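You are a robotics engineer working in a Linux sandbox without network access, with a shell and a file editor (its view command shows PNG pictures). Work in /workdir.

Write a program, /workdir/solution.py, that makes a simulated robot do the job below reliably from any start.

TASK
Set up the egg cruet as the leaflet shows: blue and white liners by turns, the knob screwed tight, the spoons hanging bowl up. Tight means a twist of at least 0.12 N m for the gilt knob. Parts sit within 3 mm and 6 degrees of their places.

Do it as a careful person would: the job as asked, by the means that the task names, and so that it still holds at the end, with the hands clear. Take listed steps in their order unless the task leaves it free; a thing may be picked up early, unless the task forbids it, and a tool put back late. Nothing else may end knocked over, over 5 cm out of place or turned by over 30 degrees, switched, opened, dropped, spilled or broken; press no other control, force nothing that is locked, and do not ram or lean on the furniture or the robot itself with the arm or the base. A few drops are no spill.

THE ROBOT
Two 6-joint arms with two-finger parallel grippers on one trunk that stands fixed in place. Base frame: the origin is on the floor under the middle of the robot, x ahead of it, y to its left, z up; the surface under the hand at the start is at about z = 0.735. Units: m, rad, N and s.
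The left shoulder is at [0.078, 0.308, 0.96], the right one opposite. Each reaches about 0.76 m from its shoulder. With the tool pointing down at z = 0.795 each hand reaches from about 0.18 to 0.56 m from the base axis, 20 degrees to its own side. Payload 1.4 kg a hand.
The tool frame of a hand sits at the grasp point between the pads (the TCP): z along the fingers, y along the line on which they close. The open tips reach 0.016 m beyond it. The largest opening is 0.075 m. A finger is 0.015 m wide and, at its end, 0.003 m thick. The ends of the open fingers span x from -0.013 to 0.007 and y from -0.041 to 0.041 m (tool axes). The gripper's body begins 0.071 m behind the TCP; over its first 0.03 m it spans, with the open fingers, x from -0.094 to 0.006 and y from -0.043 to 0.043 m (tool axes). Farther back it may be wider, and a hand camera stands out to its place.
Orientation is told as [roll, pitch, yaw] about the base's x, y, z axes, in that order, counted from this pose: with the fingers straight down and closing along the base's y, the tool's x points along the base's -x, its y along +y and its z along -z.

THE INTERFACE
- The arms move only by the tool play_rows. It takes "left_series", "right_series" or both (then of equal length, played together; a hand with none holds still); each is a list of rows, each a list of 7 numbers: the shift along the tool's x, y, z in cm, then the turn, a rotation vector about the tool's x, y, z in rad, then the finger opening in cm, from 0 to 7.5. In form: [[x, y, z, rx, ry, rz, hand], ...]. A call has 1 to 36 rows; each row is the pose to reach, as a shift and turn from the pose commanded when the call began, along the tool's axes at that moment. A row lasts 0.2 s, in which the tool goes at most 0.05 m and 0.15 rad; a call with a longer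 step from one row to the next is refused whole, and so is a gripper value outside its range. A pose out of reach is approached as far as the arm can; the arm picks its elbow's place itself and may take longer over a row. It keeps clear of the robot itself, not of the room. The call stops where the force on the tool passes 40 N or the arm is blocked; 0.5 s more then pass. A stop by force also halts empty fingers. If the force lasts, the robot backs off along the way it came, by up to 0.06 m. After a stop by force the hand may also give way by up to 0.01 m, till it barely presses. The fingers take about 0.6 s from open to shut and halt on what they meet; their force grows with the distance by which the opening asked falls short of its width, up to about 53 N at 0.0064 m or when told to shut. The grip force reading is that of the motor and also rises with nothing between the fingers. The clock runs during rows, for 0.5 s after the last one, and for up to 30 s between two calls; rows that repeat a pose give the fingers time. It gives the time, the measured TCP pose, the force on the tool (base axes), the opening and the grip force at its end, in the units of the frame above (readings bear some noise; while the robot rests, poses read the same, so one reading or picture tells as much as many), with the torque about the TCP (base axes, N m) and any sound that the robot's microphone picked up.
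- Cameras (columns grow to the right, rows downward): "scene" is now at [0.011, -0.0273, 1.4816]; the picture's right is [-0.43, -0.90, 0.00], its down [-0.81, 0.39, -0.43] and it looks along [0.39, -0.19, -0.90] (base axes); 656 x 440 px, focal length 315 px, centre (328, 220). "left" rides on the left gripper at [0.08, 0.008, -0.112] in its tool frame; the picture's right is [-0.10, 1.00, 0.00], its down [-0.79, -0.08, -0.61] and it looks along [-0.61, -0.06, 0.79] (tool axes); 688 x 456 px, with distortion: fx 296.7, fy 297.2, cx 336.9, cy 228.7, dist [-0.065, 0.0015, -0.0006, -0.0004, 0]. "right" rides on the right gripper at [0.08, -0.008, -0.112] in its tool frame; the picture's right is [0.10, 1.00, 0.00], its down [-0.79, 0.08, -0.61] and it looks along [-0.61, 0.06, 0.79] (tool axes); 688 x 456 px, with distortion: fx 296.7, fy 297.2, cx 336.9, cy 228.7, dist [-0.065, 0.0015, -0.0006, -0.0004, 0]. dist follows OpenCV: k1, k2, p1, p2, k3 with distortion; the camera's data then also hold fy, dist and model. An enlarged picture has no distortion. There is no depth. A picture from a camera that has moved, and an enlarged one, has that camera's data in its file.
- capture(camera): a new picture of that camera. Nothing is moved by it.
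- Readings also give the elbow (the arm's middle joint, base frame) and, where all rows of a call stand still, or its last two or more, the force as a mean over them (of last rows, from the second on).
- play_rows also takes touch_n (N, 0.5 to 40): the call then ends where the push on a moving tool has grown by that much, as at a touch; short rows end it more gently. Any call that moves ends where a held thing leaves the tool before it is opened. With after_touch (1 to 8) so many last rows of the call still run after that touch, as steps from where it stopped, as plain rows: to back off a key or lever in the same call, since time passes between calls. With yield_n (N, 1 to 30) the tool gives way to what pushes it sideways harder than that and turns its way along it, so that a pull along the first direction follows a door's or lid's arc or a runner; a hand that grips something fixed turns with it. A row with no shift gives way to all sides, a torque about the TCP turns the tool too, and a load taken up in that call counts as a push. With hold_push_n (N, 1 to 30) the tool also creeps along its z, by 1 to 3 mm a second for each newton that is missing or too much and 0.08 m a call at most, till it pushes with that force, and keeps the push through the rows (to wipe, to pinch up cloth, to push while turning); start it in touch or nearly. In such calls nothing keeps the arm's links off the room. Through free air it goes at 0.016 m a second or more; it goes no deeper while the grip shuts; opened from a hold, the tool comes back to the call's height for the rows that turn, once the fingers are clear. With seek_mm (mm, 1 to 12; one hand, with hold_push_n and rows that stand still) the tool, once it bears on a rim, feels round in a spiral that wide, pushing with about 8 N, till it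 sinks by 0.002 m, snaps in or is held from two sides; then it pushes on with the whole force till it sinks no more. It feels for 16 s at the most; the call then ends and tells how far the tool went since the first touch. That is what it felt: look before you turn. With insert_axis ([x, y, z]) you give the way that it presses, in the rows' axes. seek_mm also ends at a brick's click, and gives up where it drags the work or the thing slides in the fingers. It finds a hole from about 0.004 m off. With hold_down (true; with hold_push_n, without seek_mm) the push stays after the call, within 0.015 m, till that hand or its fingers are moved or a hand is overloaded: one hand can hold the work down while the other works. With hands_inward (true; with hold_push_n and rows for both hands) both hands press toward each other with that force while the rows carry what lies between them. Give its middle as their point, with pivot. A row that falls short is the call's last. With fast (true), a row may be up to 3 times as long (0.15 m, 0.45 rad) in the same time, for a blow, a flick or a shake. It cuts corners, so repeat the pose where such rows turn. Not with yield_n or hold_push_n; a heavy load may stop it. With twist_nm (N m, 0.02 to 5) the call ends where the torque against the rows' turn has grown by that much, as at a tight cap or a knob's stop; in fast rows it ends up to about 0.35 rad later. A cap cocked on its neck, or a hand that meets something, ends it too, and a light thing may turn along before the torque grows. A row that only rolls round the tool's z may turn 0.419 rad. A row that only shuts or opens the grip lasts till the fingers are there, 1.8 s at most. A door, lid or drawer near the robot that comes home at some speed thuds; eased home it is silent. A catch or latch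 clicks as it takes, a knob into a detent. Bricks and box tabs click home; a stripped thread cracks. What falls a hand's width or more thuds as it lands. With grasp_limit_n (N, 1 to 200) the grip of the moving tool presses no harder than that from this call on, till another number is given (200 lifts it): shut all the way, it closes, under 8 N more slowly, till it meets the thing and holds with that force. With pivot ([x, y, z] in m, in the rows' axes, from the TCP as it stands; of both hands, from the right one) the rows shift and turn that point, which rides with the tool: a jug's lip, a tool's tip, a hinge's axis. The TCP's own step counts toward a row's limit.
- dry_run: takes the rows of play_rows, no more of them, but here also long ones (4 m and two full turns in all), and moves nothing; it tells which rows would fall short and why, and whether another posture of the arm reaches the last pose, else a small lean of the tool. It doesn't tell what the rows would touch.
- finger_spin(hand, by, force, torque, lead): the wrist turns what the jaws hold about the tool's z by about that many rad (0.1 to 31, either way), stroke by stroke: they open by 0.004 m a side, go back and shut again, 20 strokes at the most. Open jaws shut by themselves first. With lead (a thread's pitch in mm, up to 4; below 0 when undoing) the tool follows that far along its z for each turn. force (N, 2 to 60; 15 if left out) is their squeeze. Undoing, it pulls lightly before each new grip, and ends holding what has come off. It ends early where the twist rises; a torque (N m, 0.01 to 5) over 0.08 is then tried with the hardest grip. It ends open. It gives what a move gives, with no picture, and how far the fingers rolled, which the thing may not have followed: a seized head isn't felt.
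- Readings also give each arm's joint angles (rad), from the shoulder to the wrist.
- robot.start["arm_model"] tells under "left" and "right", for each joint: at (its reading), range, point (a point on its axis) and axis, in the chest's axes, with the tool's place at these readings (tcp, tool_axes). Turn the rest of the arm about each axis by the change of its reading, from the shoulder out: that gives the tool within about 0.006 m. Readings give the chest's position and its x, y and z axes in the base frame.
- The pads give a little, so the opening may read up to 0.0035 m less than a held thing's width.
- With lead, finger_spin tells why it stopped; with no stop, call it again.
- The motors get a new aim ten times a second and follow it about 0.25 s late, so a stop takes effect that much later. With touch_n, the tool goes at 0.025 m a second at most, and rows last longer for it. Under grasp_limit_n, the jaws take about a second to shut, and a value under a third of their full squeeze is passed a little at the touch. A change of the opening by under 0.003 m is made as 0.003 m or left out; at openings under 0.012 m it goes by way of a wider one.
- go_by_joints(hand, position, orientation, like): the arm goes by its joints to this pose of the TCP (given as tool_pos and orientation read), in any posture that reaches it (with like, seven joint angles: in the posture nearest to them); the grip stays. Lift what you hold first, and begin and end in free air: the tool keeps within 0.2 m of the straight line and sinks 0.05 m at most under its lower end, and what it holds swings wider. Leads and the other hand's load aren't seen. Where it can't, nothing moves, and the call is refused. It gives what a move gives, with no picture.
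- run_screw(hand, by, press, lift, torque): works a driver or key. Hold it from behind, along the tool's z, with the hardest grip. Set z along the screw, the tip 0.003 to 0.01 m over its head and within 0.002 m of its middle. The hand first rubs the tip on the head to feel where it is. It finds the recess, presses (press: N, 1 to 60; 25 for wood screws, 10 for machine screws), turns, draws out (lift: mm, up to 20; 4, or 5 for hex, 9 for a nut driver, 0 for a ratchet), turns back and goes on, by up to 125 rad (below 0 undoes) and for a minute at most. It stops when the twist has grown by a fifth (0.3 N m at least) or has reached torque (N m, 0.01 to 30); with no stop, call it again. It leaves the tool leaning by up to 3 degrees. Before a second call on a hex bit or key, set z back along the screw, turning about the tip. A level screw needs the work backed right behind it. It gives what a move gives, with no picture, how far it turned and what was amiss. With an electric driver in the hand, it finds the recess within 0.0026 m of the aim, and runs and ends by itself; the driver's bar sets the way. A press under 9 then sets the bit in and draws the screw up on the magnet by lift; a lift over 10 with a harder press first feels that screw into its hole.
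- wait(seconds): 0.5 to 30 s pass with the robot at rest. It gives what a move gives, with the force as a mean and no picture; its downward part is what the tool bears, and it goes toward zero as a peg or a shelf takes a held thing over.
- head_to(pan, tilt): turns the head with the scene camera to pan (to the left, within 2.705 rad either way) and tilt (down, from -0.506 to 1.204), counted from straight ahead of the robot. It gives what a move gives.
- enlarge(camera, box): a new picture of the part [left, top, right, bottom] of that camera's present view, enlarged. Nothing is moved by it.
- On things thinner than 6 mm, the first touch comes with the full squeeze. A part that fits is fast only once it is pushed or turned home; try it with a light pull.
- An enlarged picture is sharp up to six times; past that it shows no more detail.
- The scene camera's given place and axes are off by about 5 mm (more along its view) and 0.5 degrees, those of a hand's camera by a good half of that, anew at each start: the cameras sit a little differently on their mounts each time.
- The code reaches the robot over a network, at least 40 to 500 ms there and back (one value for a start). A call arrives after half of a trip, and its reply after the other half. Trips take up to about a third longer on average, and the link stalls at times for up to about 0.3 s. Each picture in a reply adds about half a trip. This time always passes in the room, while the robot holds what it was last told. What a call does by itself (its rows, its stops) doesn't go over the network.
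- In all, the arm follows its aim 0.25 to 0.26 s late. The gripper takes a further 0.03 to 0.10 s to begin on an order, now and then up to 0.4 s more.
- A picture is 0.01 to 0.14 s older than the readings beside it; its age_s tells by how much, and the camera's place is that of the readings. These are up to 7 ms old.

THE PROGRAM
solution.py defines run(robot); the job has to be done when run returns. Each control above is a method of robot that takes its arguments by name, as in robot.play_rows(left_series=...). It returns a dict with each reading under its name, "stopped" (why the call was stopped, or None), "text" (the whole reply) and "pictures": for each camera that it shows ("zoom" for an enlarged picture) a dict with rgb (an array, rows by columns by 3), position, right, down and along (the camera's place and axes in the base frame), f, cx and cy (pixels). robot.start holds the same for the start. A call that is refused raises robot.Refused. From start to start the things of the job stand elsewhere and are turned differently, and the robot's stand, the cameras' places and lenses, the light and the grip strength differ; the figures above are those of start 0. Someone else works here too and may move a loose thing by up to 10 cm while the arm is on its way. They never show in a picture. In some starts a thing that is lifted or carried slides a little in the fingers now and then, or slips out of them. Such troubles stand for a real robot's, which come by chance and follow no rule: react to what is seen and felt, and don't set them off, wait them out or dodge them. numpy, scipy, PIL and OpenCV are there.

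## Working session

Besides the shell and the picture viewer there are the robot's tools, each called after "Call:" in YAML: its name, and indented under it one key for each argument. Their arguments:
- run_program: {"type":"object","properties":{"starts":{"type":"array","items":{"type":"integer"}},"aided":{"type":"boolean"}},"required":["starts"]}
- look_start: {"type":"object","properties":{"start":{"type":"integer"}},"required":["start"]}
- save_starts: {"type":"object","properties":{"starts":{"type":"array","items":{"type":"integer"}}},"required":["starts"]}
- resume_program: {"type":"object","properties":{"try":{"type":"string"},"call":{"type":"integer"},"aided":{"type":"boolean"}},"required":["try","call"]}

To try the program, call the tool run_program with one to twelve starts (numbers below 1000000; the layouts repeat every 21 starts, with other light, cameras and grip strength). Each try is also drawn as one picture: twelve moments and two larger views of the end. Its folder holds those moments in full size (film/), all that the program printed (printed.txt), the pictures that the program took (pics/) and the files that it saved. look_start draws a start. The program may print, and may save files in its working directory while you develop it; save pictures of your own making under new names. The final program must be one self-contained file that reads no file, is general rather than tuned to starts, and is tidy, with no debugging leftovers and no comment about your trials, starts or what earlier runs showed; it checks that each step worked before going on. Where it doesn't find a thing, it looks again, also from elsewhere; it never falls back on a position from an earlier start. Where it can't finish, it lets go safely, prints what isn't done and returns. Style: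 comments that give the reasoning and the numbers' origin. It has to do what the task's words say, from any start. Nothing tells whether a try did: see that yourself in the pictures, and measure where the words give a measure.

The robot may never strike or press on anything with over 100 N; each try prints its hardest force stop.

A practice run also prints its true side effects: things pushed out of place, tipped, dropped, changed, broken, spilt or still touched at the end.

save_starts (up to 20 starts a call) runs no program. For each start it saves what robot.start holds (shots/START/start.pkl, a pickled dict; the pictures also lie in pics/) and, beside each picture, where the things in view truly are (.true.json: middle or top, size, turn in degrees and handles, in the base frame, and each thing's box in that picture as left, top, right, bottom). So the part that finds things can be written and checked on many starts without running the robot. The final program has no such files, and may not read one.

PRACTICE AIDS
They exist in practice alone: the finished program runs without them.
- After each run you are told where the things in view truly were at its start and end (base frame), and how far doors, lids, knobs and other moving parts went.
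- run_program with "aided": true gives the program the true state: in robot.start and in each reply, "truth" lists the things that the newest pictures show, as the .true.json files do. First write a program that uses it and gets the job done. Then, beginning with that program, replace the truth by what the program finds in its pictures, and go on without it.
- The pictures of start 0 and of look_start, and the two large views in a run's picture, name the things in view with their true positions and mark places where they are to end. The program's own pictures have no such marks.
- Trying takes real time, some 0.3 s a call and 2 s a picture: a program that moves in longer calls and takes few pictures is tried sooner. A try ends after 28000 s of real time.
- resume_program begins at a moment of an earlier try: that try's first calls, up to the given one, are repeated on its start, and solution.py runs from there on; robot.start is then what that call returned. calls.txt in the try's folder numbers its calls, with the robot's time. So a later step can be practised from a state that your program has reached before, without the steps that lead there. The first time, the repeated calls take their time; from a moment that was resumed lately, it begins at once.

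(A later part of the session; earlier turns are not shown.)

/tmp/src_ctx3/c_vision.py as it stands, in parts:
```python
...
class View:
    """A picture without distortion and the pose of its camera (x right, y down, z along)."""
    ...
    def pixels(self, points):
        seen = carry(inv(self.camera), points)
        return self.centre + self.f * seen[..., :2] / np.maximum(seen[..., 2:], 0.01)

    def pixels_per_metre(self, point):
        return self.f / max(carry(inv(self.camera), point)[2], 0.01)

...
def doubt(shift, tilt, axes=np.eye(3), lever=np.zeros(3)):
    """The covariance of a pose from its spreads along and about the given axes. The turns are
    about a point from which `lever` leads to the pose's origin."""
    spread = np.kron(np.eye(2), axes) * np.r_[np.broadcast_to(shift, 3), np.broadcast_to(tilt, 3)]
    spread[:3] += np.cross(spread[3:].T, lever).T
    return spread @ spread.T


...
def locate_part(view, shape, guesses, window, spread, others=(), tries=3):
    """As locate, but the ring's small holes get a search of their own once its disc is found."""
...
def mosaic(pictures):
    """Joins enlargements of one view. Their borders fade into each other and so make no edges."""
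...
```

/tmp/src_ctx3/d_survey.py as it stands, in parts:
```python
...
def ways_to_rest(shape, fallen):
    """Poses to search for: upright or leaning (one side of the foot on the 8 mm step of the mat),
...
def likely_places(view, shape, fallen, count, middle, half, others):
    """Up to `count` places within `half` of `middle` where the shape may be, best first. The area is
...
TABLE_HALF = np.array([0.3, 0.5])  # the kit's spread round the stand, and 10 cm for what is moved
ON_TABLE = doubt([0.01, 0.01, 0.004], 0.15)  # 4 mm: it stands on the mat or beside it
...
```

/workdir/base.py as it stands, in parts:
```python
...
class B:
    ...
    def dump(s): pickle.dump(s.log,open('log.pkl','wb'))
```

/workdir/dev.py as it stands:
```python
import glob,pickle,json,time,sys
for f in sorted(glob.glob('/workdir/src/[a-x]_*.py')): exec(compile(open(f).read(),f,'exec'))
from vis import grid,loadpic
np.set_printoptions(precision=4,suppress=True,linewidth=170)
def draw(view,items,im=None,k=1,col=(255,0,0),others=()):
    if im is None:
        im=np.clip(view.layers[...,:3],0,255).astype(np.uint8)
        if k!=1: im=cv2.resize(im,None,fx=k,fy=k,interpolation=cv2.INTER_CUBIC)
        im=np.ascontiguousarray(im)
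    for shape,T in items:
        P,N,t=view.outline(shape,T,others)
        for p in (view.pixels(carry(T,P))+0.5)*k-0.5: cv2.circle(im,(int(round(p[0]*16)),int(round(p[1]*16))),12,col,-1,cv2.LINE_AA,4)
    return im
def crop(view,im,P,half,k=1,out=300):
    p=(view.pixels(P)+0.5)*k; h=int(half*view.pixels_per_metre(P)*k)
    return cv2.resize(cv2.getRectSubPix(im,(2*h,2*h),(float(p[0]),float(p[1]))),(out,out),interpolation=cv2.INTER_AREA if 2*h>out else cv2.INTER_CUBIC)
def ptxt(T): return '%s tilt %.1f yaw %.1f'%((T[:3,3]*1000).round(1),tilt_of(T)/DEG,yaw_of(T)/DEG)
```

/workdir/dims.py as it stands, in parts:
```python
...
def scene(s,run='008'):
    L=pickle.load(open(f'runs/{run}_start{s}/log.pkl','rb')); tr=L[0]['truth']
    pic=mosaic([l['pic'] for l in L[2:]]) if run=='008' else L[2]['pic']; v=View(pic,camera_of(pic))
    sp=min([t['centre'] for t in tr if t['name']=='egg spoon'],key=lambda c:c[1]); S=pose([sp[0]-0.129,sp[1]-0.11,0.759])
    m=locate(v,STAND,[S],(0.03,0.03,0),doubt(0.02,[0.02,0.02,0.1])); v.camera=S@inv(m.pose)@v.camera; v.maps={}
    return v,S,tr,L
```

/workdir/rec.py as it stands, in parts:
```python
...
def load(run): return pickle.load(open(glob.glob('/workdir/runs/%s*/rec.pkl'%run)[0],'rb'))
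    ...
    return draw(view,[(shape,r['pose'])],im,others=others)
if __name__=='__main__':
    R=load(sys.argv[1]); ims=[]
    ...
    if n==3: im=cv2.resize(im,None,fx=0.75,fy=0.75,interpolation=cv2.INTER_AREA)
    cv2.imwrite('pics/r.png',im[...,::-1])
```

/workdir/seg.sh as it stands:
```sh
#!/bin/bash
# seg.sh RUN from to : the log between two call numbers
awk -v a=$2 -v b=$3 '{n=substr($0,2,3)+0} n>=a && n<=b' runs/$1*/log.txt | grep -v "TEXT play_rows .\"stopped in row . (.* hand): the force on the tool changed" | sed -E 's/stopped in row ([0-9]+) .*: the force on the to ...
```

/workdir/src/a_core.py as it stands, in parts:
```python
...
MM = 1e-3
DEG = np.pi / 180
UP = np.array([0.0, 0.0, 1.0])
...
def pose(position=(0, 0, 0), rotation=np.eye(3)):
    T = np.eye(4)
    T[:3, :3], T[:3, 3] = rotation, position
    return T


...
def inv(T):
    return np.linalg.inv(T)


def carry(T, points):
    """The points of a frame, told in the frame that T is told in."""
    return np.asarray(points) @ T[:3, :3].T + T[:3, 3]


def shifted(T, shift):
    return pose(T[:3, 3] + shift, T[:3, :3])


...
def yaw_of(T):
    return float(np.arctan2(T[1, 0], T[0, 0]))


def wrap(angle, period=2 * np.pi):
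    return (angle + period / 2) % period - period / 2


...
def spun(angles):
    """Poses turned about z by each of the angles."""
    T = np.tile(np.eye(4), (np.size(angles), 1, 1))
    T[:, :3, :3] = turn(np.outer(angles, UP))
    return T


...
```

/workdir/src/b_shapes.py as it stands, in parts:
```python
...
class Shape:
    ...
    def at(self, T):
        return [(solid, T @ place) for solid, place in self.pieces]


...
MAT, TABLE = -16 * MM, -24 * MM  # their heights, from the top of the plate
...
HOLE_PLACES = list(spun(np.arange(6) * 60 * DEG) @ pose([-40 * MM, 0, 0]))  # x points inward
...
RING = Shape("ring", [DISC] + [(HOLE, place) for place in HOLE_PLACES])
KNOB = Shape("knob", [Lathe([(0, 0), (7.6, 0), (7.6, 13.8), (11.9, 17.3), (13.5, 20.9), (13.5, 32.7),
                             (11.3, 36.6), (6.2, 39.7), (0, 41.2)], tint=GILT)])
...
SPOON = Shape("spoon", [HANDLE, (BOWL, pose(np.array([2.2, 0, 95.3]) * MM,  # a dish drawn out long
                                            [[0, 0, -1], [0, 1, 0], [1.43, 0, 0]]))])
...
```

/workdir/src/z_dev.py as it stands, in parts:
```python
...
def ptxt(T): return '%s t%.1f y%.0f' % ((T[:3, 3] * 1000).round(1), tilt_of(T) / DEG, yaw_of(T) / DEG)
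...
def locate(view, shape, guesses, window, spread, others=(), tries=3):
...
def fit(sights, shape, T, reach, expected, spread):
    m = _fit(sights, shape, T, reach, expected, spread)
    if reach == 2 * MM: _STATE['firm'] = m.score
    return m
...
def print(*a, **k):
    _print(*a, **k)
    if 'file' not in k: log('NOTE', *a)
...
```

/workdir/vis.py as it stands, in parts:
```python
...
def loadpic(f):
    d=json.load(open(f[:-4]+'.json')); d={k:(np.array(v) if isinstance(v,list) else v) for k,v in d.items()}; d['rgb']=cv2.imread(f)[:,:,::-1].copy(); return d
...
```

```bash
cd /workdir; ./seg.sh 021_start3 46 120 | cut -c1-150
```

```text
46 travel r err [-1.4 0.2 0.3] [-0.1 0.1 -0.3] F [0.8, -1.0, 1.6] w 75.0 
46 TAKE ring right cost 0.09 [ 549.4 -221.6 744.3] t0.4 y25 turn -15 pitch 10 -> [373.2 -56. 844.6] t0.0 y0 seat
47 travel r err [-0.8 0.4 1.5] [-0. -0.1 -0.3] F [-5.7, -0.2, 2.1] w 41.8 
48 #36 ring 0.72 [-1.1 0.2 -1.2] [-0. 0. 0.2]
48 #37 ring 0.72 [-0.1 0. 0.1] [-0.1 0.1 -0. ]
49 sink r err [-0.2 -0.4 -1. ] [-0.3 0.1 0. ] F [-1.4, -1.0, 0.8] w 41.8 
50 sink r err [1. 1.1 1.4] [ 0.1 -0.1 0.1] F [0.3, -1.0, 0.2] w 41.8 
50 LEFT 1.4
51 jaws w 29.5 f 39.3 F [-6.2, -1.7, 0.0]
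53 rise r err [-4.3 -0.3 -6.4] [-0.1 1.1 0. ] F [1.1, 0.7, -2.5] w 29.5 
54 travel r err [-2.7 0.7 -3.3] [-0.3 0.5 0.2] F [0.9, -0.9, -0.3] w 29.5 
55 #38 stand 0.93 [-0.1 0.5 0.1] [-0.1 0.3 0.2]
55 #39 ring 0.79 [-0.7 -0.8 1. ] [-0.4 0.2 0. ]
55 #40 ring 0.80 [-0. -0. 0.] [-0. 0. 0.]
55 HELD [-0.7 -0.8 1. ] [-0.4 0.1 0. ] firm 0.79
56 sink r err [ 1.1 -1.6 -1.3] [-0.3 0. -0.2] F [0.8, 0.1, -1.7] w 29.5 
57 #41 stand 0.87 [ 0.3 -0.1 0.2] [-0.1 0.3 0. ]
57 #42 ring 0.81 [-0. -0. 0.1] [-0.1 0. 0. ]
57 #43 ring 0.81 [-0. -0. 0.] [-0. 0. -0.]
57 HELD [-0. -0. 0.1] [-0.1 0. 0. ] firm 0.80
58 sink r err [-0.4 0.7 0.7] [-0.2 -0.2 -0.2] F [0.0, 0.6, -1.2] w 29.5 
59 sink r err [ 0. -0.7 0.1] [0.1 0.2 0. ] F [0.1, -0.1, -1.6] w 29.5 
60 sink r err [ 0. 0.1 -0.1] [0.2 0.1 0.1] F [-0.2, -0.1, -1.4] w 29.5 
60 LINED [-0. 0.2 19.9] [0.2 0.1 0.1] target [ 0.7 -0. 0.2] [-0.1 0.3 0. ]
61 sink r err [-0.8 0.3 2.8] [-0.1 0.2 0.1] F [2.8, 2.0, 1.9] w 29.5 
62 sink r err [-0.7 0.2 2.5] [-0.2 -0.1 -0.2] F [1.3, 1.7, 2.6] w 29.5 
63 sink r err [-0.2 -0.3 2.4] [ 0. -0. -0.] F [1.4, 1.7, 5.2] w 29.5 
63 LEFT 2.4
64 jaws w 43.4 f 0.3 F [0.3, 1.2, 1.9]
65 rise r err [ 0. -0.4 -0.4] [-0.1 0. -0.1] F [-2.7, -1.8, -1.4] w 43.4 
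66 #44 stand 0.90 [ 0.4 -0.1 0.2] [-0.3 0.3 -0. ]
66 #45 ring 0.78 [ 0.2 -0.8 1.2] [ 0.2 -0.2 0. ]
66 #46 ring 0.77 [ 0. 0. -0.1] [ 0. -0.1 -0. ]
66 ENTER ring ok [ 0.2 -0.8 1.2] [ 0.1 -0.3 60. ]
67 travel r err [-0.3 0.1 1.3] [-0.3 0.1 -0. ] F [-0.1, -3.2, 1.6] w 43.4 
71 SURVEY missing {} new 
71 TAKE spoon left cost 0.87 [502.7 104.5 744.4] t0.3 y0 turn -90 pitch 20 -> [353.4 -90.7 776.6] t0.0 y60 seat
72 travel l err [-1.5 -1.5 -0.3] [-0.2 0.1 -0.2] F [0.5, -0.7, 0.5] w 36.0 
73 #48 rack 0.60 [0.9 2.9 1.1] [ 0.6 -1.8 -0.2]
73 #49 spoon 0.50 [0. 2.9 2.8] [-0.1 0.1 -1.2]
74 sink l err [ 0.8 0.5 -0.5] [ 0.2 0.1 -0. ] F [2.5, -1.2, 0.3] w 36.0 
75 sink l err [ 0.3 -0.2 -0.2] [-0.2 -0.5 -0.1] F [0.5, -0.4, 0.5] w 36.0 
75 LEFT -0.2
76 jaws w 4.3 f 26.4 F [-0.2, -1.1, 0.0]
77 rise l err [-0.5 0.6 -0.3] [ 0. 0.1 -0. ] F [-0.6, 0.3, -0.6] w 4.3 
81 travel l err [-1.1 0.5 -2.4] [ 0.1 0.1 -0.1] F [2.1, -3.4, 0.5] w 4.3 
82 #50 stand 0.72 [ 0.5 -0.8 0.3] [-0.6 0.2 -0.2]
82 #51 spoon 0.67 [ 2.3 -2.2 -3.5] [-1.7 -1.3 1.3]
82 HELD [ 0.8 -1.2 -0.9] [-1.2 -0.7 -0. ] firm 0.64
82 #52 ring 0.67 [ 0.1 0. -0.1] [ 0.1 -0.1 0.2]
82 #53 ring 0.67 [ 0. -0. -0.1] [ 0. -0. -0.]
83 sink l err [-0.3 1. 1.8] [-0. -0.2 0.2] F [-1.2, 2.5, -0.5] w 4.3 
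84 #54 stand 0.71 [ 1.4 0.4 -0.4] [-0.5 0.3 0. ]
84 #55 spoon 0.60 [ 2. -1.3 -2.4] [-0.8 -1.1 0.9]
84 HELD [ 0.6 -0.5 -0. ] [-0.3 -0.5 0.5] firm 0.57
84 #56 ring 0.66 [ 0. 0. -0.] [ 0.1 -0.1 0.1]
84 #57 ring 0.66 [0. 0. 0.] [ 0. 0. -0.]
85 sink l err [-0.1 0.2 -0.6] [-0. 0. 0.1] F [0.1, -0.7, 1.5] w 4.3 
85 LINED [-0.2 0.2 78.4] [-0. 0. 0.1] target [ 1.7 -0.3 0.9] [-0.5 0.3 0. ]
90 travel r err [ 0.2 -0. 1.5] [ 0. -0.1 0. ] F [2.1, -0.2, 0.7] w 75.0 
94 travel r err [-0.5 0.3 -0.7] [0.1 0. 0.1] F [-0.6, 0.0, 1.7] w 75.0 
95 sink l err [ 0.2 -0.8 5.8] [-0.2 -0.2 -0.3] F [0.7, -1.1, 1.2] w 4.3 
96 sink l err [ 0.3 -0.4 5.3] [-0.6 -0.4 0.1] F [1.9, -3.1, 4.9] w 4.3 
97 sink l err [ 0.2 -1.2 3.4] [-0.4 -0.3 -0.1] F [-3.0, 2.4, 2.8] w 4.3 
98 sink l err [ 0.2 -1.8 2.4] [-0.6 -0.3 -0. ] F [-2.0, 2.7, 4.3] w 4.3 
98 LEFT 2.4
102 sink l err [ -1.6 3.2 -17.1] [2.1 1. 0.2] F [0.2, -1.0, 1.7] w 4.3 
102 LEFT -17.1
103 jaws w 18.3 f 0.1 F [1.0, -1.8, -0.4]
104 rise l err [ 0.1 1.1 -0.5] [-0. -0.3 0.2] F [-2.6, 4.1, -1.6] w 18.3 
106 travel l err [-0.1 0. 1.5] [ 0.1 0.1 -0.1] F [-0.3, 0.0, 2.8] w 18.3 
106 TAKE spoon left cost 1.62 [502.5 204.5 744.3] t0.3 y0 turn -90 pitch 25 -> [393.4 -90.5 776.6] t0.0 y120 seat
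107 travel l err [ 0.8 -1.2 0.1] [ 0.1 -0.2 -0.3] F [2.0, 0.6, 1.1] w 36.3 
108 #58 rack 0.64 [ 0.1 3.1 -0.3] [ 0.9 -2.1 -0.2]
108 #59 spoon 0.45 [0.3 3.1 1.5] [-0.1 -0.1 3.7]
109 sink l err [-0.6 0.6 -1.4] [0.1 0.3 0.1] F [2.9, 0.0, 0.1] w 36.3 
110 sink l err [-0.1 0.3 0.3] [-0. -0.3 -0.1] F [-0.4, 0.4, 0.5] w 36.3 
110 LEFT 0.3
111 jaws w 4.3 f 26.0 F [-0.1, -0.9, 0.9]
112 rise l err [-0.3 -0.2 -0.4] [ 0. 0.1 -0.4] F [3.0, 0.1, 0.3] w 4.3 
116 travel l err [-1.3 0.4 -3.2] [ 0.3 0.2 -0.3] F [0.6, -0.3, 0.4] w 4.3 
117 #60 stand 0.26 [ 2.5 -0.3 -0.3] [-0.4 0.9 -1.2]
117 Traceback (most recent call last):
117 NOTE _host(arm, view, stand, 0.008, shape.at(T))
117 END
```

View /workdir/runs/021_start3/film.png

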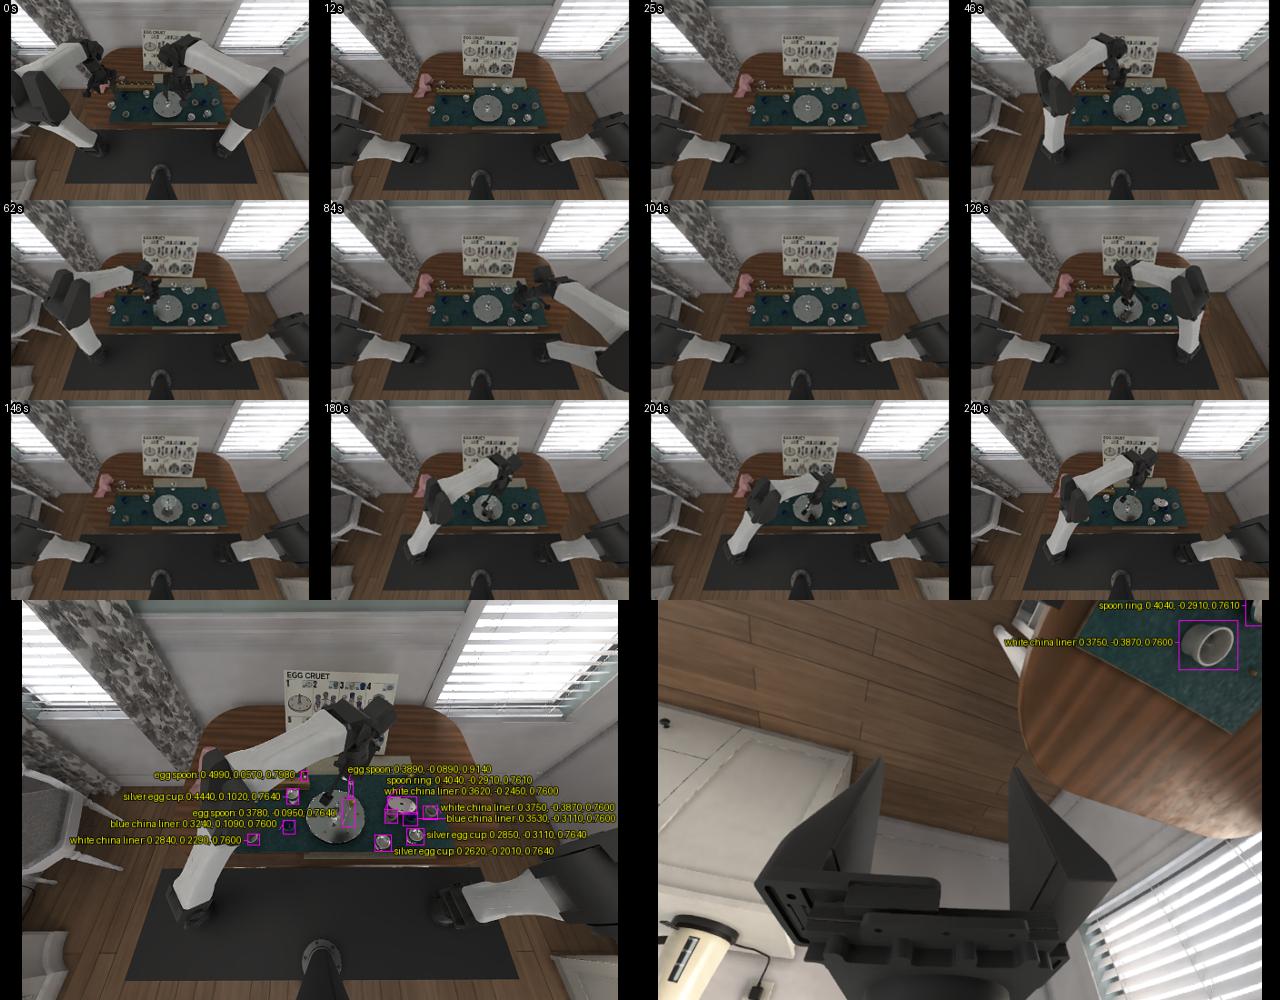

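```bash
cd /workdir; cat > sh.py <<'EOF'
from dev import *
def shots(run): return pickle.load(open(glob.glob('/workdir/runs/%s*/shots.pkl'%run)[0],'rb'))
if __name__=='__main__':
    ims=[]
    for a in sys.argv[1:]:
        run,ids=a.split(':'); S=shots(run)
        if not ids: print([(i,s['tag']) for i,s in enumerate(S)]); continue
        for i in ids.split(','):
            s=S[int(i)]; im=np.ascontiguousarray(s['pic']['rgb']); cv2.putText(im,i+' '+s['tag'],(5,22),0,0.7,(255,255,0),2); ims.append(cv2.resize(im,(688,456)))
    if ims:
        n=2 if len(ims)<=4 else 3
        while len(ims)%n: ims.append(0*ims[0])
        im=np.vstack([np.hstack(ims[i:i+n]) for i in range(0,len(ims),n)])
        if n==3: im=cv2.resize(im,None,fx=0.75,fy=0.75,interpolation=cv2.INTER_AREA)
        cv2.imwrite('pics/r.png',im[...,::-1])
EOF
python sh.py 021_start3: 021_start4:; python sh.py 021_start3:0,1,3,7,8,9,10,13 021_start4:3
```

```text
[(0, 'lifted tip'), (1, 'lifted collar'), (2, 'lifted all'), (3, 'lined tip'), (4, 'lined collar'), (5, 'lined all'), (6, 'lined ring'), (7, 'other ring'), (8, 'other tip'), (9, 'other collar'), (10, 'probe tip'), (11, 'probe collar'), (12, 'probe all'), (13, 'seated'), (14, 'lifted tip'), (15, 'lifted collar'), (16, 'lifted all')]
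[(0, 'lifted tip'), (1, 'lifted collar'), (2, 'lifted all'), (3, 'lined tip'), (4, 'lined collar'), (5, 'lined all'), (6, 'lined ring'), (7, 'probe tip'), (8, 'probe collar'), (9, 'probe all'), (10, 'seated'), (11, 'lifted tip'), (12, 'lifted collar'), (13, 'lifted all')]
```

View /workdir/pics/r.png

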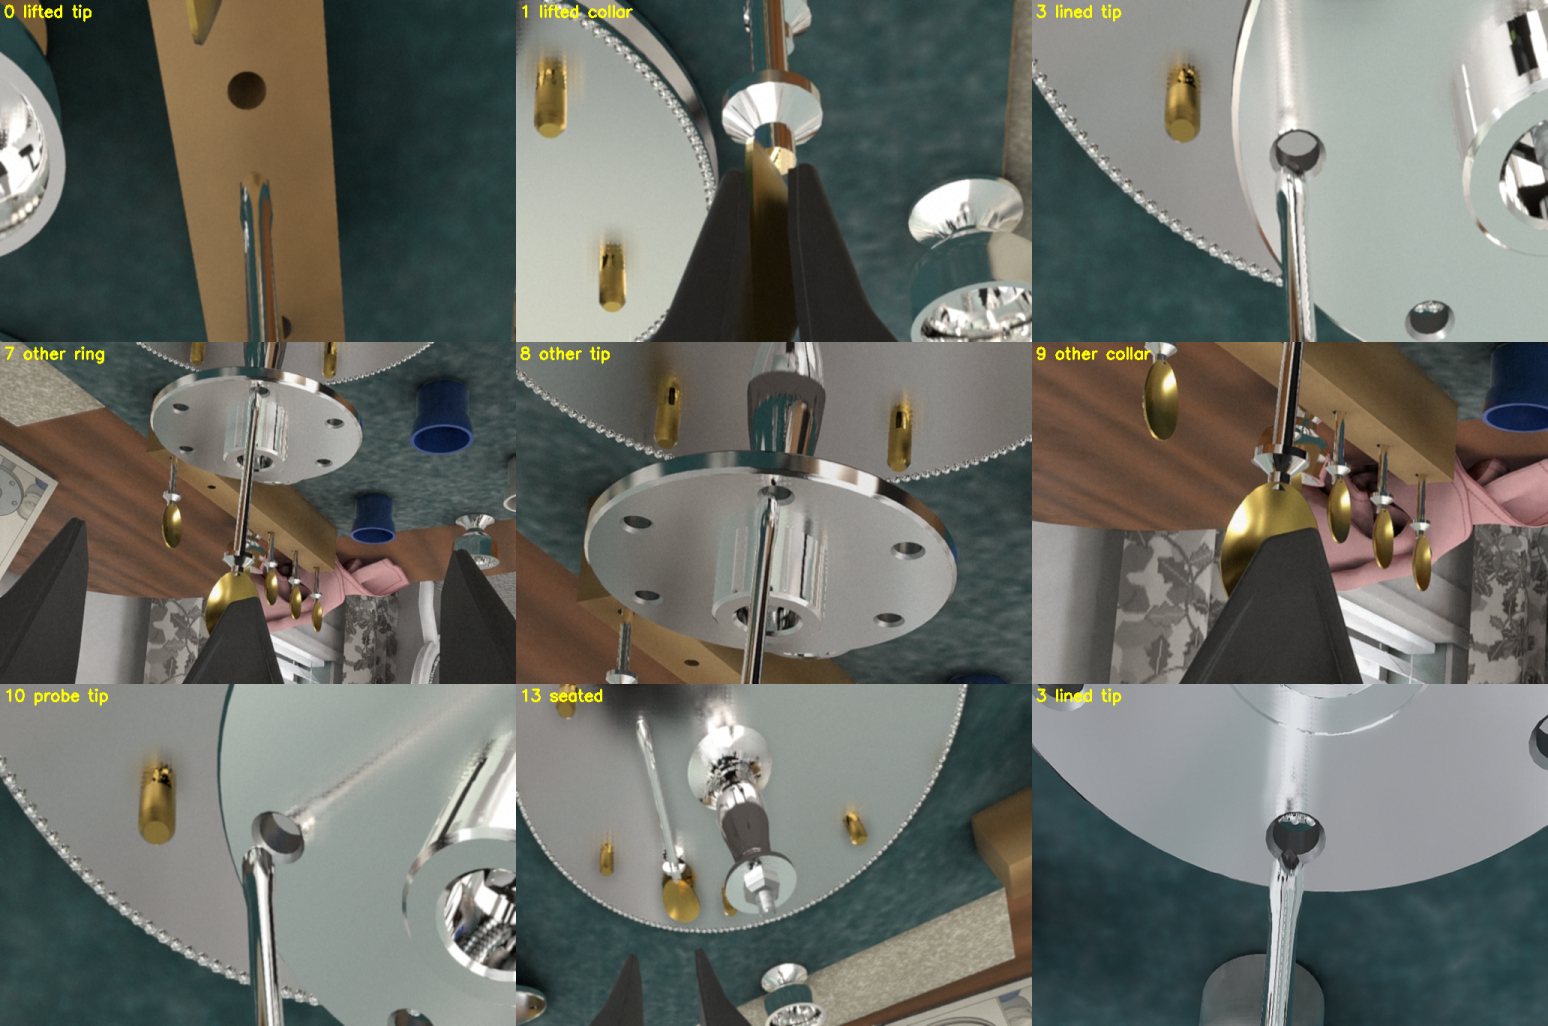

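```bash
cd /workdir; cat > t5.py <<'EOF'
from sh import *
S=shots('021_start3')
def V(i): v=View(S[i]['pic'],S[i]['camera'].copy()); v.picture=S[i]['pic']; return v
stand=S[6]['stand']; ring0=stand@pose(84*MM*UP)
views={}
for ref,ids in ((6,(3,4,5,6)),(7,(7,8,9))):
    v=V(ref); m=locate_part(v,RING,[ring0],[5*MM]*3,doubt(3*MM,0.05),SPOON.at(S[ref]['T'])); R=m.pose@spun(wrap(yaw_of(inv(stand)@m.pose),60*DEG)-yaw_of(inv(stand)@m.pose))[0]
    m2=fit([(V(i),SPOON.at(S[ref]['T'])) for i in ids],RING,R,1*MM,R,doubt(3*MM,0.05)); R=m2.pose
    print(ref,m.score,m2.score,ptxt(inv(stand)@R), np.sqrt(np.diag(m2.doubt))[:3]*1000)
    for i in ids: views[i]=V(i); views[i].camera=inv(R)@views[i].camera
    if ref==6: T=inv(R)@S[6]['T']; tool=inv(R)@S[6]['tool']
print('believed',ptxt(T),'hole',carry(HOLE_PLACES[1],[0,0,0.005])*1000, 'cams',views[3].camera[:3,3],views[8].camera[:3,3])
m=fit([(views[i],[]) for i in (3,4,8,9)],SPOON,T,3*MM,T,doubt(3*MM,0.05)); print(m.score,ptxt(m.pose))
pickle.dump((views,T,m.pose,tool),open('/tmp/v.pkl','wb')) if 0 else 0
ims=[]
for i,z in ((3,0.004),(8,0.004),(4,0.077),(9,0.08)):
    v=views[i]; P=carry(m.pose,[0,0,z]); h=0.01 if z<0.01 else 0.014
    ims.append(np.vstack([crop(v,draw(v,items,k=3),P,h,3,380) for items in ([],[(SPOON,m.pose),(RING,np.eye(4))])]))
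cv2.imwrite('pics/r.png',np.hstack(ims)[...,::-1])
EOF
python t5.py
```

```text
6 0.7043233783567726 0.6836308592088128 [ 2.   0.7 85.1] tilt 0.4 yaw 0.1 [0.0635 0.0315 0.1101]
7 0.740574682504455 0.68378139106833 [ 1.5  0.2 84.4] tilt 0.3 yaw 0.1 [0.1094 0.1843 0.1133]
believed [-20.5 -35.7  10.2] tilt 0.3 yaw 60.0 hole [-20.    -34.641   5.   ] cams [-0.1163  0.0297  0.1946] [-0.1618 -0.2771  0.1739]
0.4740097591692877 [-19.5 -36.5   9.7] tilt 0.7 yaw 60.2
```

View /workdir/pics/r.png

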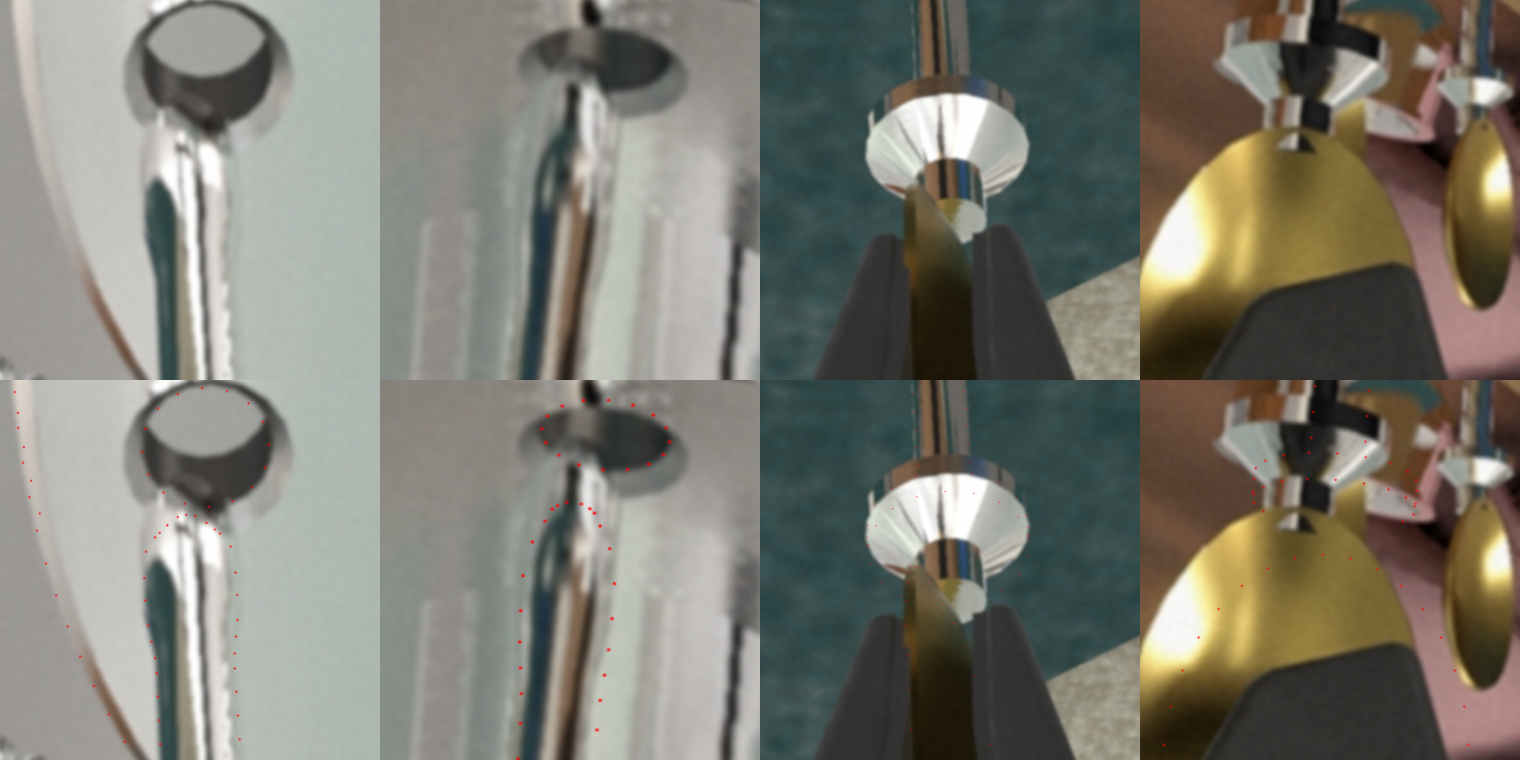

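```bash
cd /workdir; cat >> t5.py <<'EOF'
def ray(i,z,h,xy):
    v=views[i]; P=carry(m.pose,[0,0,z]); p=v.pixels(P)+(np.array(xy)-190)/190*h*v.pixels_per_metre(P)
    d=v.camera[:3,:3]@np.r_[(p-v.centre)/v.f,1]; return v.camera[:3,3],d/np.linalg.norm(d)
def tri(*rays):
    A=[np.eye(3)-np.outer(d,d) for o,d in rays]; x=np.linalg.solve(sum(A),sum(a@o for a,(o,d) in zip(A,rays)))
    return x,[round(1000*np.linalg.norm(a@(x-o)),2) for a,(o,d) in zip(A,rays)]
tip,e=tri(ray(3,0.004,0.01,(183,103)),ray(8,0.004,0.01,(200,78))); print('tip',tip*1000,e)
col,e=tri(ray(4,0.077,0.014,(187,148)),ray(9,0.08,0.014,(161,66))); print('collar top',col*1000,e,np.linalg.norm(col-tip))
nk,e=tri(ray(4,0.077,0.014,(195,220)),ray(9,0.08,0.014,(158,147))); print('neck top',nk*1000,e,np.linalg.norm(nk-tip))
print('believed tip',T[:3,3]*1000,'collar',carry(T,[0,0,0.075])*1000)
print('in tool: tip',carry(inv(tool),tip)*1000,'collar',carry(inv(tool),col)*1000,'believed',carry(inv(tool)@T,[[0,0,0],[0,0,0.075]])*1000, 'cam',carry(inv(tool),views[3].camera[:3,3])*1000)
print('collar width px->mm', (1029-866)/190*14*np.linalg.norm(col-views[4].camera[:3,3])/np.linalg.norm(carry(m.pose,[0,0,0.077])-views[4].camera[:3,3]))
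EOF
python t5.py; grep -h spoon shots/3/pics/*scene.true.json | head -0; python - <<'EOF'
import json,glob
for t in json.load(open(glob.glob('/workdir/shots/3/pics/*scene.true.json')[0]))['things']:
    if 'spoon' in t['name']: print(t)
EOF
```

```text
6 0.7043233783567726 0.6836308592088128 [ 2.   0.7 85.1] tilt 0.4 yaw 0.1 [0.0635 0.0315 0.1101]
7 0.740574682504455 0.68378139106833 [ 1.5  0.2 84.4] tilt 0.3 yaw 0.1 [0.1094 0.1843 0.1133]
believed [-20.5 -35.7  10.2] tilt 0.3 yaw 60.0 hole [-20.    -34.641   5.   ] cams [-0.1163  0.0297  0.1946] [-0.1618 -0.2771  0.1739]
0.4740097591692877 [-19.5 -36.5   9.7] tilt 0.7 yaw 60.2
tip [-19.7773 -36.2401   6.9428] [np.float64(0.36), np.float64(0.36)]
collar top [-17.7186 -37.1001  80.2323] [np.float64(0.25), np.float64(0.25)] 0.07332346626419639
neck top [-17.5535 -36.997   86.847 ] [np.float64(0.28), np.float64(0.28)] 0.07993866965986131
believed tip [-20.487  -35.6833  10.2268] collar [-20.4069 -35.2747  85.2256]
in tool: tip [ 28.221   -1.2806 101.2464] collar [ 3.2001 -0.0483 32.3351] believed [[28.0434 -1.1182 97.8493]
 [ 4.7191  0.2276 26.5811]] cam [  80.3281    9.0873 -113.316 ]
collar width px->mm 12.493734513137255
{'name': 'spoon ring', 'centre': [0.545, -0.219, 0.752], 'size': [0.1, 0.1, 0.019], 'yaw': -5.0, 'tilt': 0, 'foot_top_z': [0.743, 0.762], 'box': [396, 176, 404, 195]}
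{'name': 'egg spoon', 'centre': [0.499, 0.057, 0.798], 'size': [0.022, 0.012, 0.111], 'yaw': -90.0, 'tilt': 1, 'foot_top_z': [0.743, 0.854], 'box': [308, 178, 315, 190]}
{'name': 'egg spoon', 'centre': [0.499, 0.107, 0.798], 'size': [0.022, 0.012, 0.111], 'yaw': -90.0, 'tilt': 1, 'foot_top_z': [0.743, 0.854], 'box': [292, 178, 299, 190]}
{'name': 'egg spoon', 'centre': [0.499, 0.157, 0.798], 'size': [0.022, 0.012, 0.111], 'yaw': -90.0, 'tilt': 1, 'foot_top_z': [0.743, 0.854], 'box': [276, 178, 283, 190]}
```

```bash
cd /workdir; ./seg.sh 019_start3 205 236 | grep -v "#\|KNOB" | cut -c1-150; ls runs/019_start12/pics | sed -n 1,40p | tr '\n' ' '
```

```text
205 wait F [1.0, -0.1, 0.2] T [0.01, -0.02, 0.16] q5 0.10 w 27.0 
206 more -88.0 F [1.5, 0.8, -0.7] T [-0.01, -0.01, 0.13] q5 0.12 w 27.0 
207 wait F [1.5, -0.1, 0.3] T [-0.04, 0.05, 0.16] q5 0.12 w 27.0 
208 more -89.5 F [0.5, 0.8, 0.1] T [0.04, 0.07, 0.16] q5 0.15 w 27.0 
209 wait F [1.4, 1.6, 0.6] T [-0.03, 0.04, 0.14] q5 0.15 w 27.0 
210 more -91.2 F [2.8, 0.8, 0.0] T [0.0, 0.02, 0.12] q5 0.17 w 27.0 
211 wait F [1.1, 0.6, 1.0] T [-0.02, 0.02, 0.12] q5 0.17 w 27.0 
212 more -92.2 F [3.6, 2.1, 0.5] T [0.01, 0.04, 0.15] q5 0.19 w 27.0 
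213 wait F [0.4, -0.7, -0.8] T [0.04, -0.01, 0.12] q5 0.19 w 27.0 
214 more -93.4 F [-0.4, -0.7, -0.9] T [0.0, 0.0, 0.13] q5 0.21 w 27.0 
215 jaws w 41.2 f 0.0 F [3.2, 2.5, 0.5]
215 open F [3.2, 2.5, 0.5] T [-0.01, 0.01, 0.02] q5 0.23 w 41.2 
216 back [-0.7 -0.2 -0.2] [ 0.3 -0.1 -0.6] F [4.2, 3.8, 0.9] T [-0.03, 0.08, -0.03] q5 -1.36 w 41.2 
218 glide r err [-1.3 -0.4 0.3] [ 0.2 0.1 -0.1] F [-0.6, -1.0, -0.9] w 41.2 
219 jaws w 27.0 f 12.8 F [0.7, 1.2, 0.9]
219 grip [-0.5 -1.1 0.5] [ 0. -0. -0.] F [0.7, 1.2, 0.9] T [-0.07, 0.03, -0.01] q5 -1.38 w 27.0 
220 TEXT play_rows ['stopped in row 3 (right hand): the torque grew by the amount asked; the commanded pose is now the measured one']
220 turned -1 [-1.3 -0.1 0.6] [-0.2 0. 0. ] F [1.0, 1.2, 0.4] T [-0.01, -0.03, -0.09] q5 -1.36 w 27.0 stopped in row 3 (right hand): the torque grew b
221 wait F [0.2, 0.2, 0.4] T [-0.03, -0.01, -0.02] q5 -1.36 w 27.0 
222 more -2.3 F [0.1, -0.3, 1.8] T [-0.08, 0.01, 0.19] q5 -1.33 w 27.0 
223 wait F [0.3, 1.0, 1.0] T [-0.04, -0.01, 0.15] q5 -1.34 w 27.0 
224 more -3.4 F [0.9, 1.0, 1.4] T [-0.04, 0.0, 0.18] q5 -1.31 w 27.0 
225 wait F [1.0, 1.2, 1.8] T [-0.09, -0.02, 0.11] q5 -1.31 w 27.0 
226 more -4.4 F [0.9, -0.5, 0.7] T [-0.05, -0.01, 0.11] q5 -1.30 w 27.0 
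227 wait F [0.5, 0.1, 1.3] T [-0.05, 0.02, 0.17] q5 -1.30 w 27.0 
228 more -5.7 F [-1.3, -1.4, 0.2] T [-0.05, 0.06, 0.18] q5 -1.27 w 27.0 
229 wait F [-0.8, 0.3, 0.4] T [-0.04, 0.04, 0.14] q5 -1.27 w 27.0 
230 more -6.7 F [-0.4, -0.4, 0.8] T [-0.02, 0.06, 0.15] q5 -1.25 w 27.0 
231 wait F [-0.2, -1.0, 0.2] T [-0.04, 0.03, 0.15] q5 -1.25 w 27.0 
232 more -7.8 F [2.4, 1.0, -0.4] T [-0.01, -0.05, 0.11] q5 -1.24 w 27.0 
233 jaws w 41.2 f 0.1 F [0.6, 1.0, -0.5]
233 open F [0.6, 1.0, -0.5] T [0.0, 0.01, 0.05] q5 -1.22 w 41.2 
234 glide r err [-1.5 -0.6 -4.2] [-0.1 0.2 0. ] F [0.7, 0.3, -0.3] w 41.2 
235 travel r err [-0.1 -0.4 -1. ] [ 0.3 -0.3 0.4] F [0.8, -0.4, 0.7] w 41.2 
000_left.json 000_left.png 000_right.json 000_right.png 000_scene.json 000_scene.png 006_scene.json 006_scene.png 007_zoom.json 007_zoom.png 008_zoom.json 008_zoom.png 009_zoom.json 009_zoom.png 010_zoom.json 010_zoom.png 011_zoom.json 011_zoom.png 013_zoom.json 013_zoom.png 014_zoom.json 014_zoom.png 015_zoom.json 015_zoom.png 016_zoom.json 016_zoom.png 017_zoom.json 017_zoom.png 019_zoom.json 019_zoom.png 020_zoom.json 020_zoom.png 021_zoom.json 021_zoom.png 022_zoom.json 022_zoom.png 023_zoom.json 023_zoom.png 024_zoom.json 024_zoom.png 
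```

```bash
cd /workdir; python - <<'EOF'
from dev import *
ps=[loadpic('runs/019_start12/pics/%03d_zoom'%k+'.png') if 0 else None for k in (12,)]
import inspect,vis; print(inspect.getsource(vis.loadpic))
ims=[cv2.imread('runs/019_start12/pics/%03d_zoom.png'%k) for k in (13,14,15)]
print([i.shape for i in ims])
cv2.imwrite('pics/r.png',np.hstack(ims[::-1])[:,:])
EOF
```

```text
def loadpic(f):
    d=json.load(open(f[:-4]+'.json')); d={k:(np.array(v) if isinstance(v,list) else v) for k,v in d.items()}; d['rgb']=cv2.imread(f)[:,:,::-1].copy(); return d

[(440, 656, 3), (440, 656, 3), (440, 656, 3)]
```

View /workdir/pics/r.png

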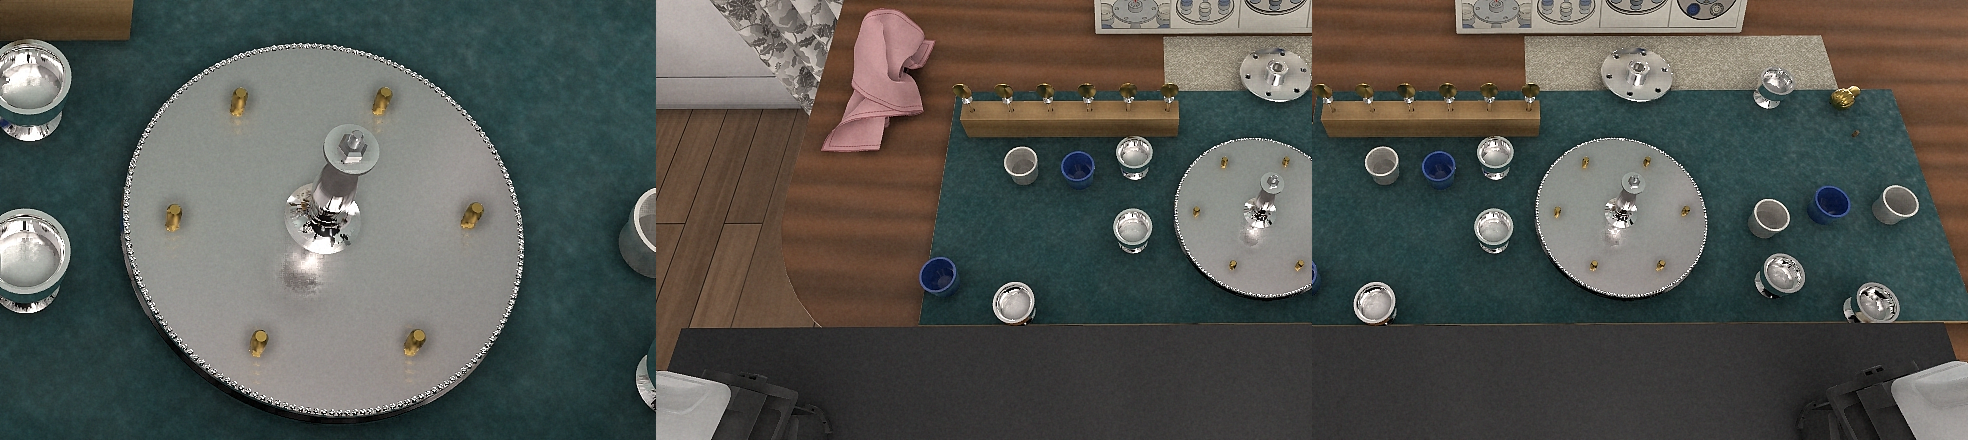

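```bash
cd /workdir; cat > t6.py <<'EOF'
from dev import *
from rec import load,unpack,show
P=[loadpic('runs/019_start12/pics/%03d_zoom.png'%k) for k in (14,15,16)]
R=load('019_start12')
for i,r in enumerate(R[:40]):
    if r['name'] in('knob','stand') : print(i,r['n'],r['name'],'%.2f'%r['score'],ptxt(r['pose']))
cam=R[1]['camera']; view=View(mosaic(P),cam); mid=R[1]['pose'][:3,3]+MAT*UP
pl=likely_places(view,KNOB,False,4,mid+[0.05,0,-0.003],TABLE_HALF,[]); print(np.array(pl))
for place in pl:
    g=[shifted(T,place) for T in ways_to_rest(KNOB,False)]
    m=locate(view,KNOB,g,(0.008,0.008,0),ON_TABLE); print('%.2f'%m.score,ptxt(m.pose))
ks=[i for i,r in enumerate(R) if r['name']=='knob']; print(ks)
EOF
python t6.py
```

```text
0 4 stand 0.86 [ 322.1 -143.1  767.5] tilt 0.1 yaw 0.4
1 5 stand 0.87 [ 323.7 -143.7  763.5] tilt 0.3 yaw 0.5
3 12 stand 0.86 [ 323.8 -143.7  763.5] tilt 0.0 yaw 0.5
28 27 knob 0.41 [ 504.7 -484.2  757.3] tilt 91.1 yaw -64.3
29 28 knob 0.22 [525.9  92.4 757.8] tilt 90.8 yaw 45.0
30 30 stand 0.93 [ 319.  -134.3  755.9] tilt 2.5 yaw 0.2
31 32 stand 0.87 [ 327.7 -150.6  761.8] tilt 0.6 yaw 0.8
32 34 stand 0.77 [ 320.7 -147.4  770. ] tilt 0.7 yaw -0.1
33 36 stand 0.77 [ 323.4 -143.   763. ] tilt 0.5 yaw 0.6
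34 39 stand 0.88 [ 325.5 -149.   760.9] tilt 1.9 yaw -2.1
35 41 stand 0.89 [ 322.6 -144.2  768. ] tilt 0.7 yaw 0.7
36 43 stand 0.84 [ 324.3 -141.9  765.4] tilt 0.5 yaw 0.3
37 45 stand 0.85 [ 323.6 -142.7  762.4] tilt 0.4 yaw 0.4
[[ 0.5117 -0.0427  0.7445]
 [ 0.5117  0.1833  0.7445]
 [ 0.5037  0.2433  0.7445]
 [ 0.5077  0.1313  0.7445]]
0.39 [514.8 -63.6 757.5] tilt 83.6 yaw 106.2
0.44 [512.1 162.6 758.2] tilt 92.4 yaw -88.2
0.43 [511.6 218.9 758.3] tilt 90.9 yaw -88.6
0.44 [512.3 105.4 758.2] tilt 91.6 yaw -89.5
[28, 29, 50, 52, 54, 56, 57, 59, 61, 63, 65]
```

```bash
cd /workdir; python rec.py 019_start12 28 28r; python - <<'EOF'
import cv2
im=cv2.imread('/workdir/pics/r.png'); a=im[130:330,244:444]; b=im[130:330,688+244:688+444]
import numpy as np
cv2.imwrite('/workdir/pics/r.png',cv2.resize(np.hstack([a,b]),None,fx=2.5,fy=2.5,interpolation=cv2.INTER_CUBIC))
EOF
```

```text
(no output)
```

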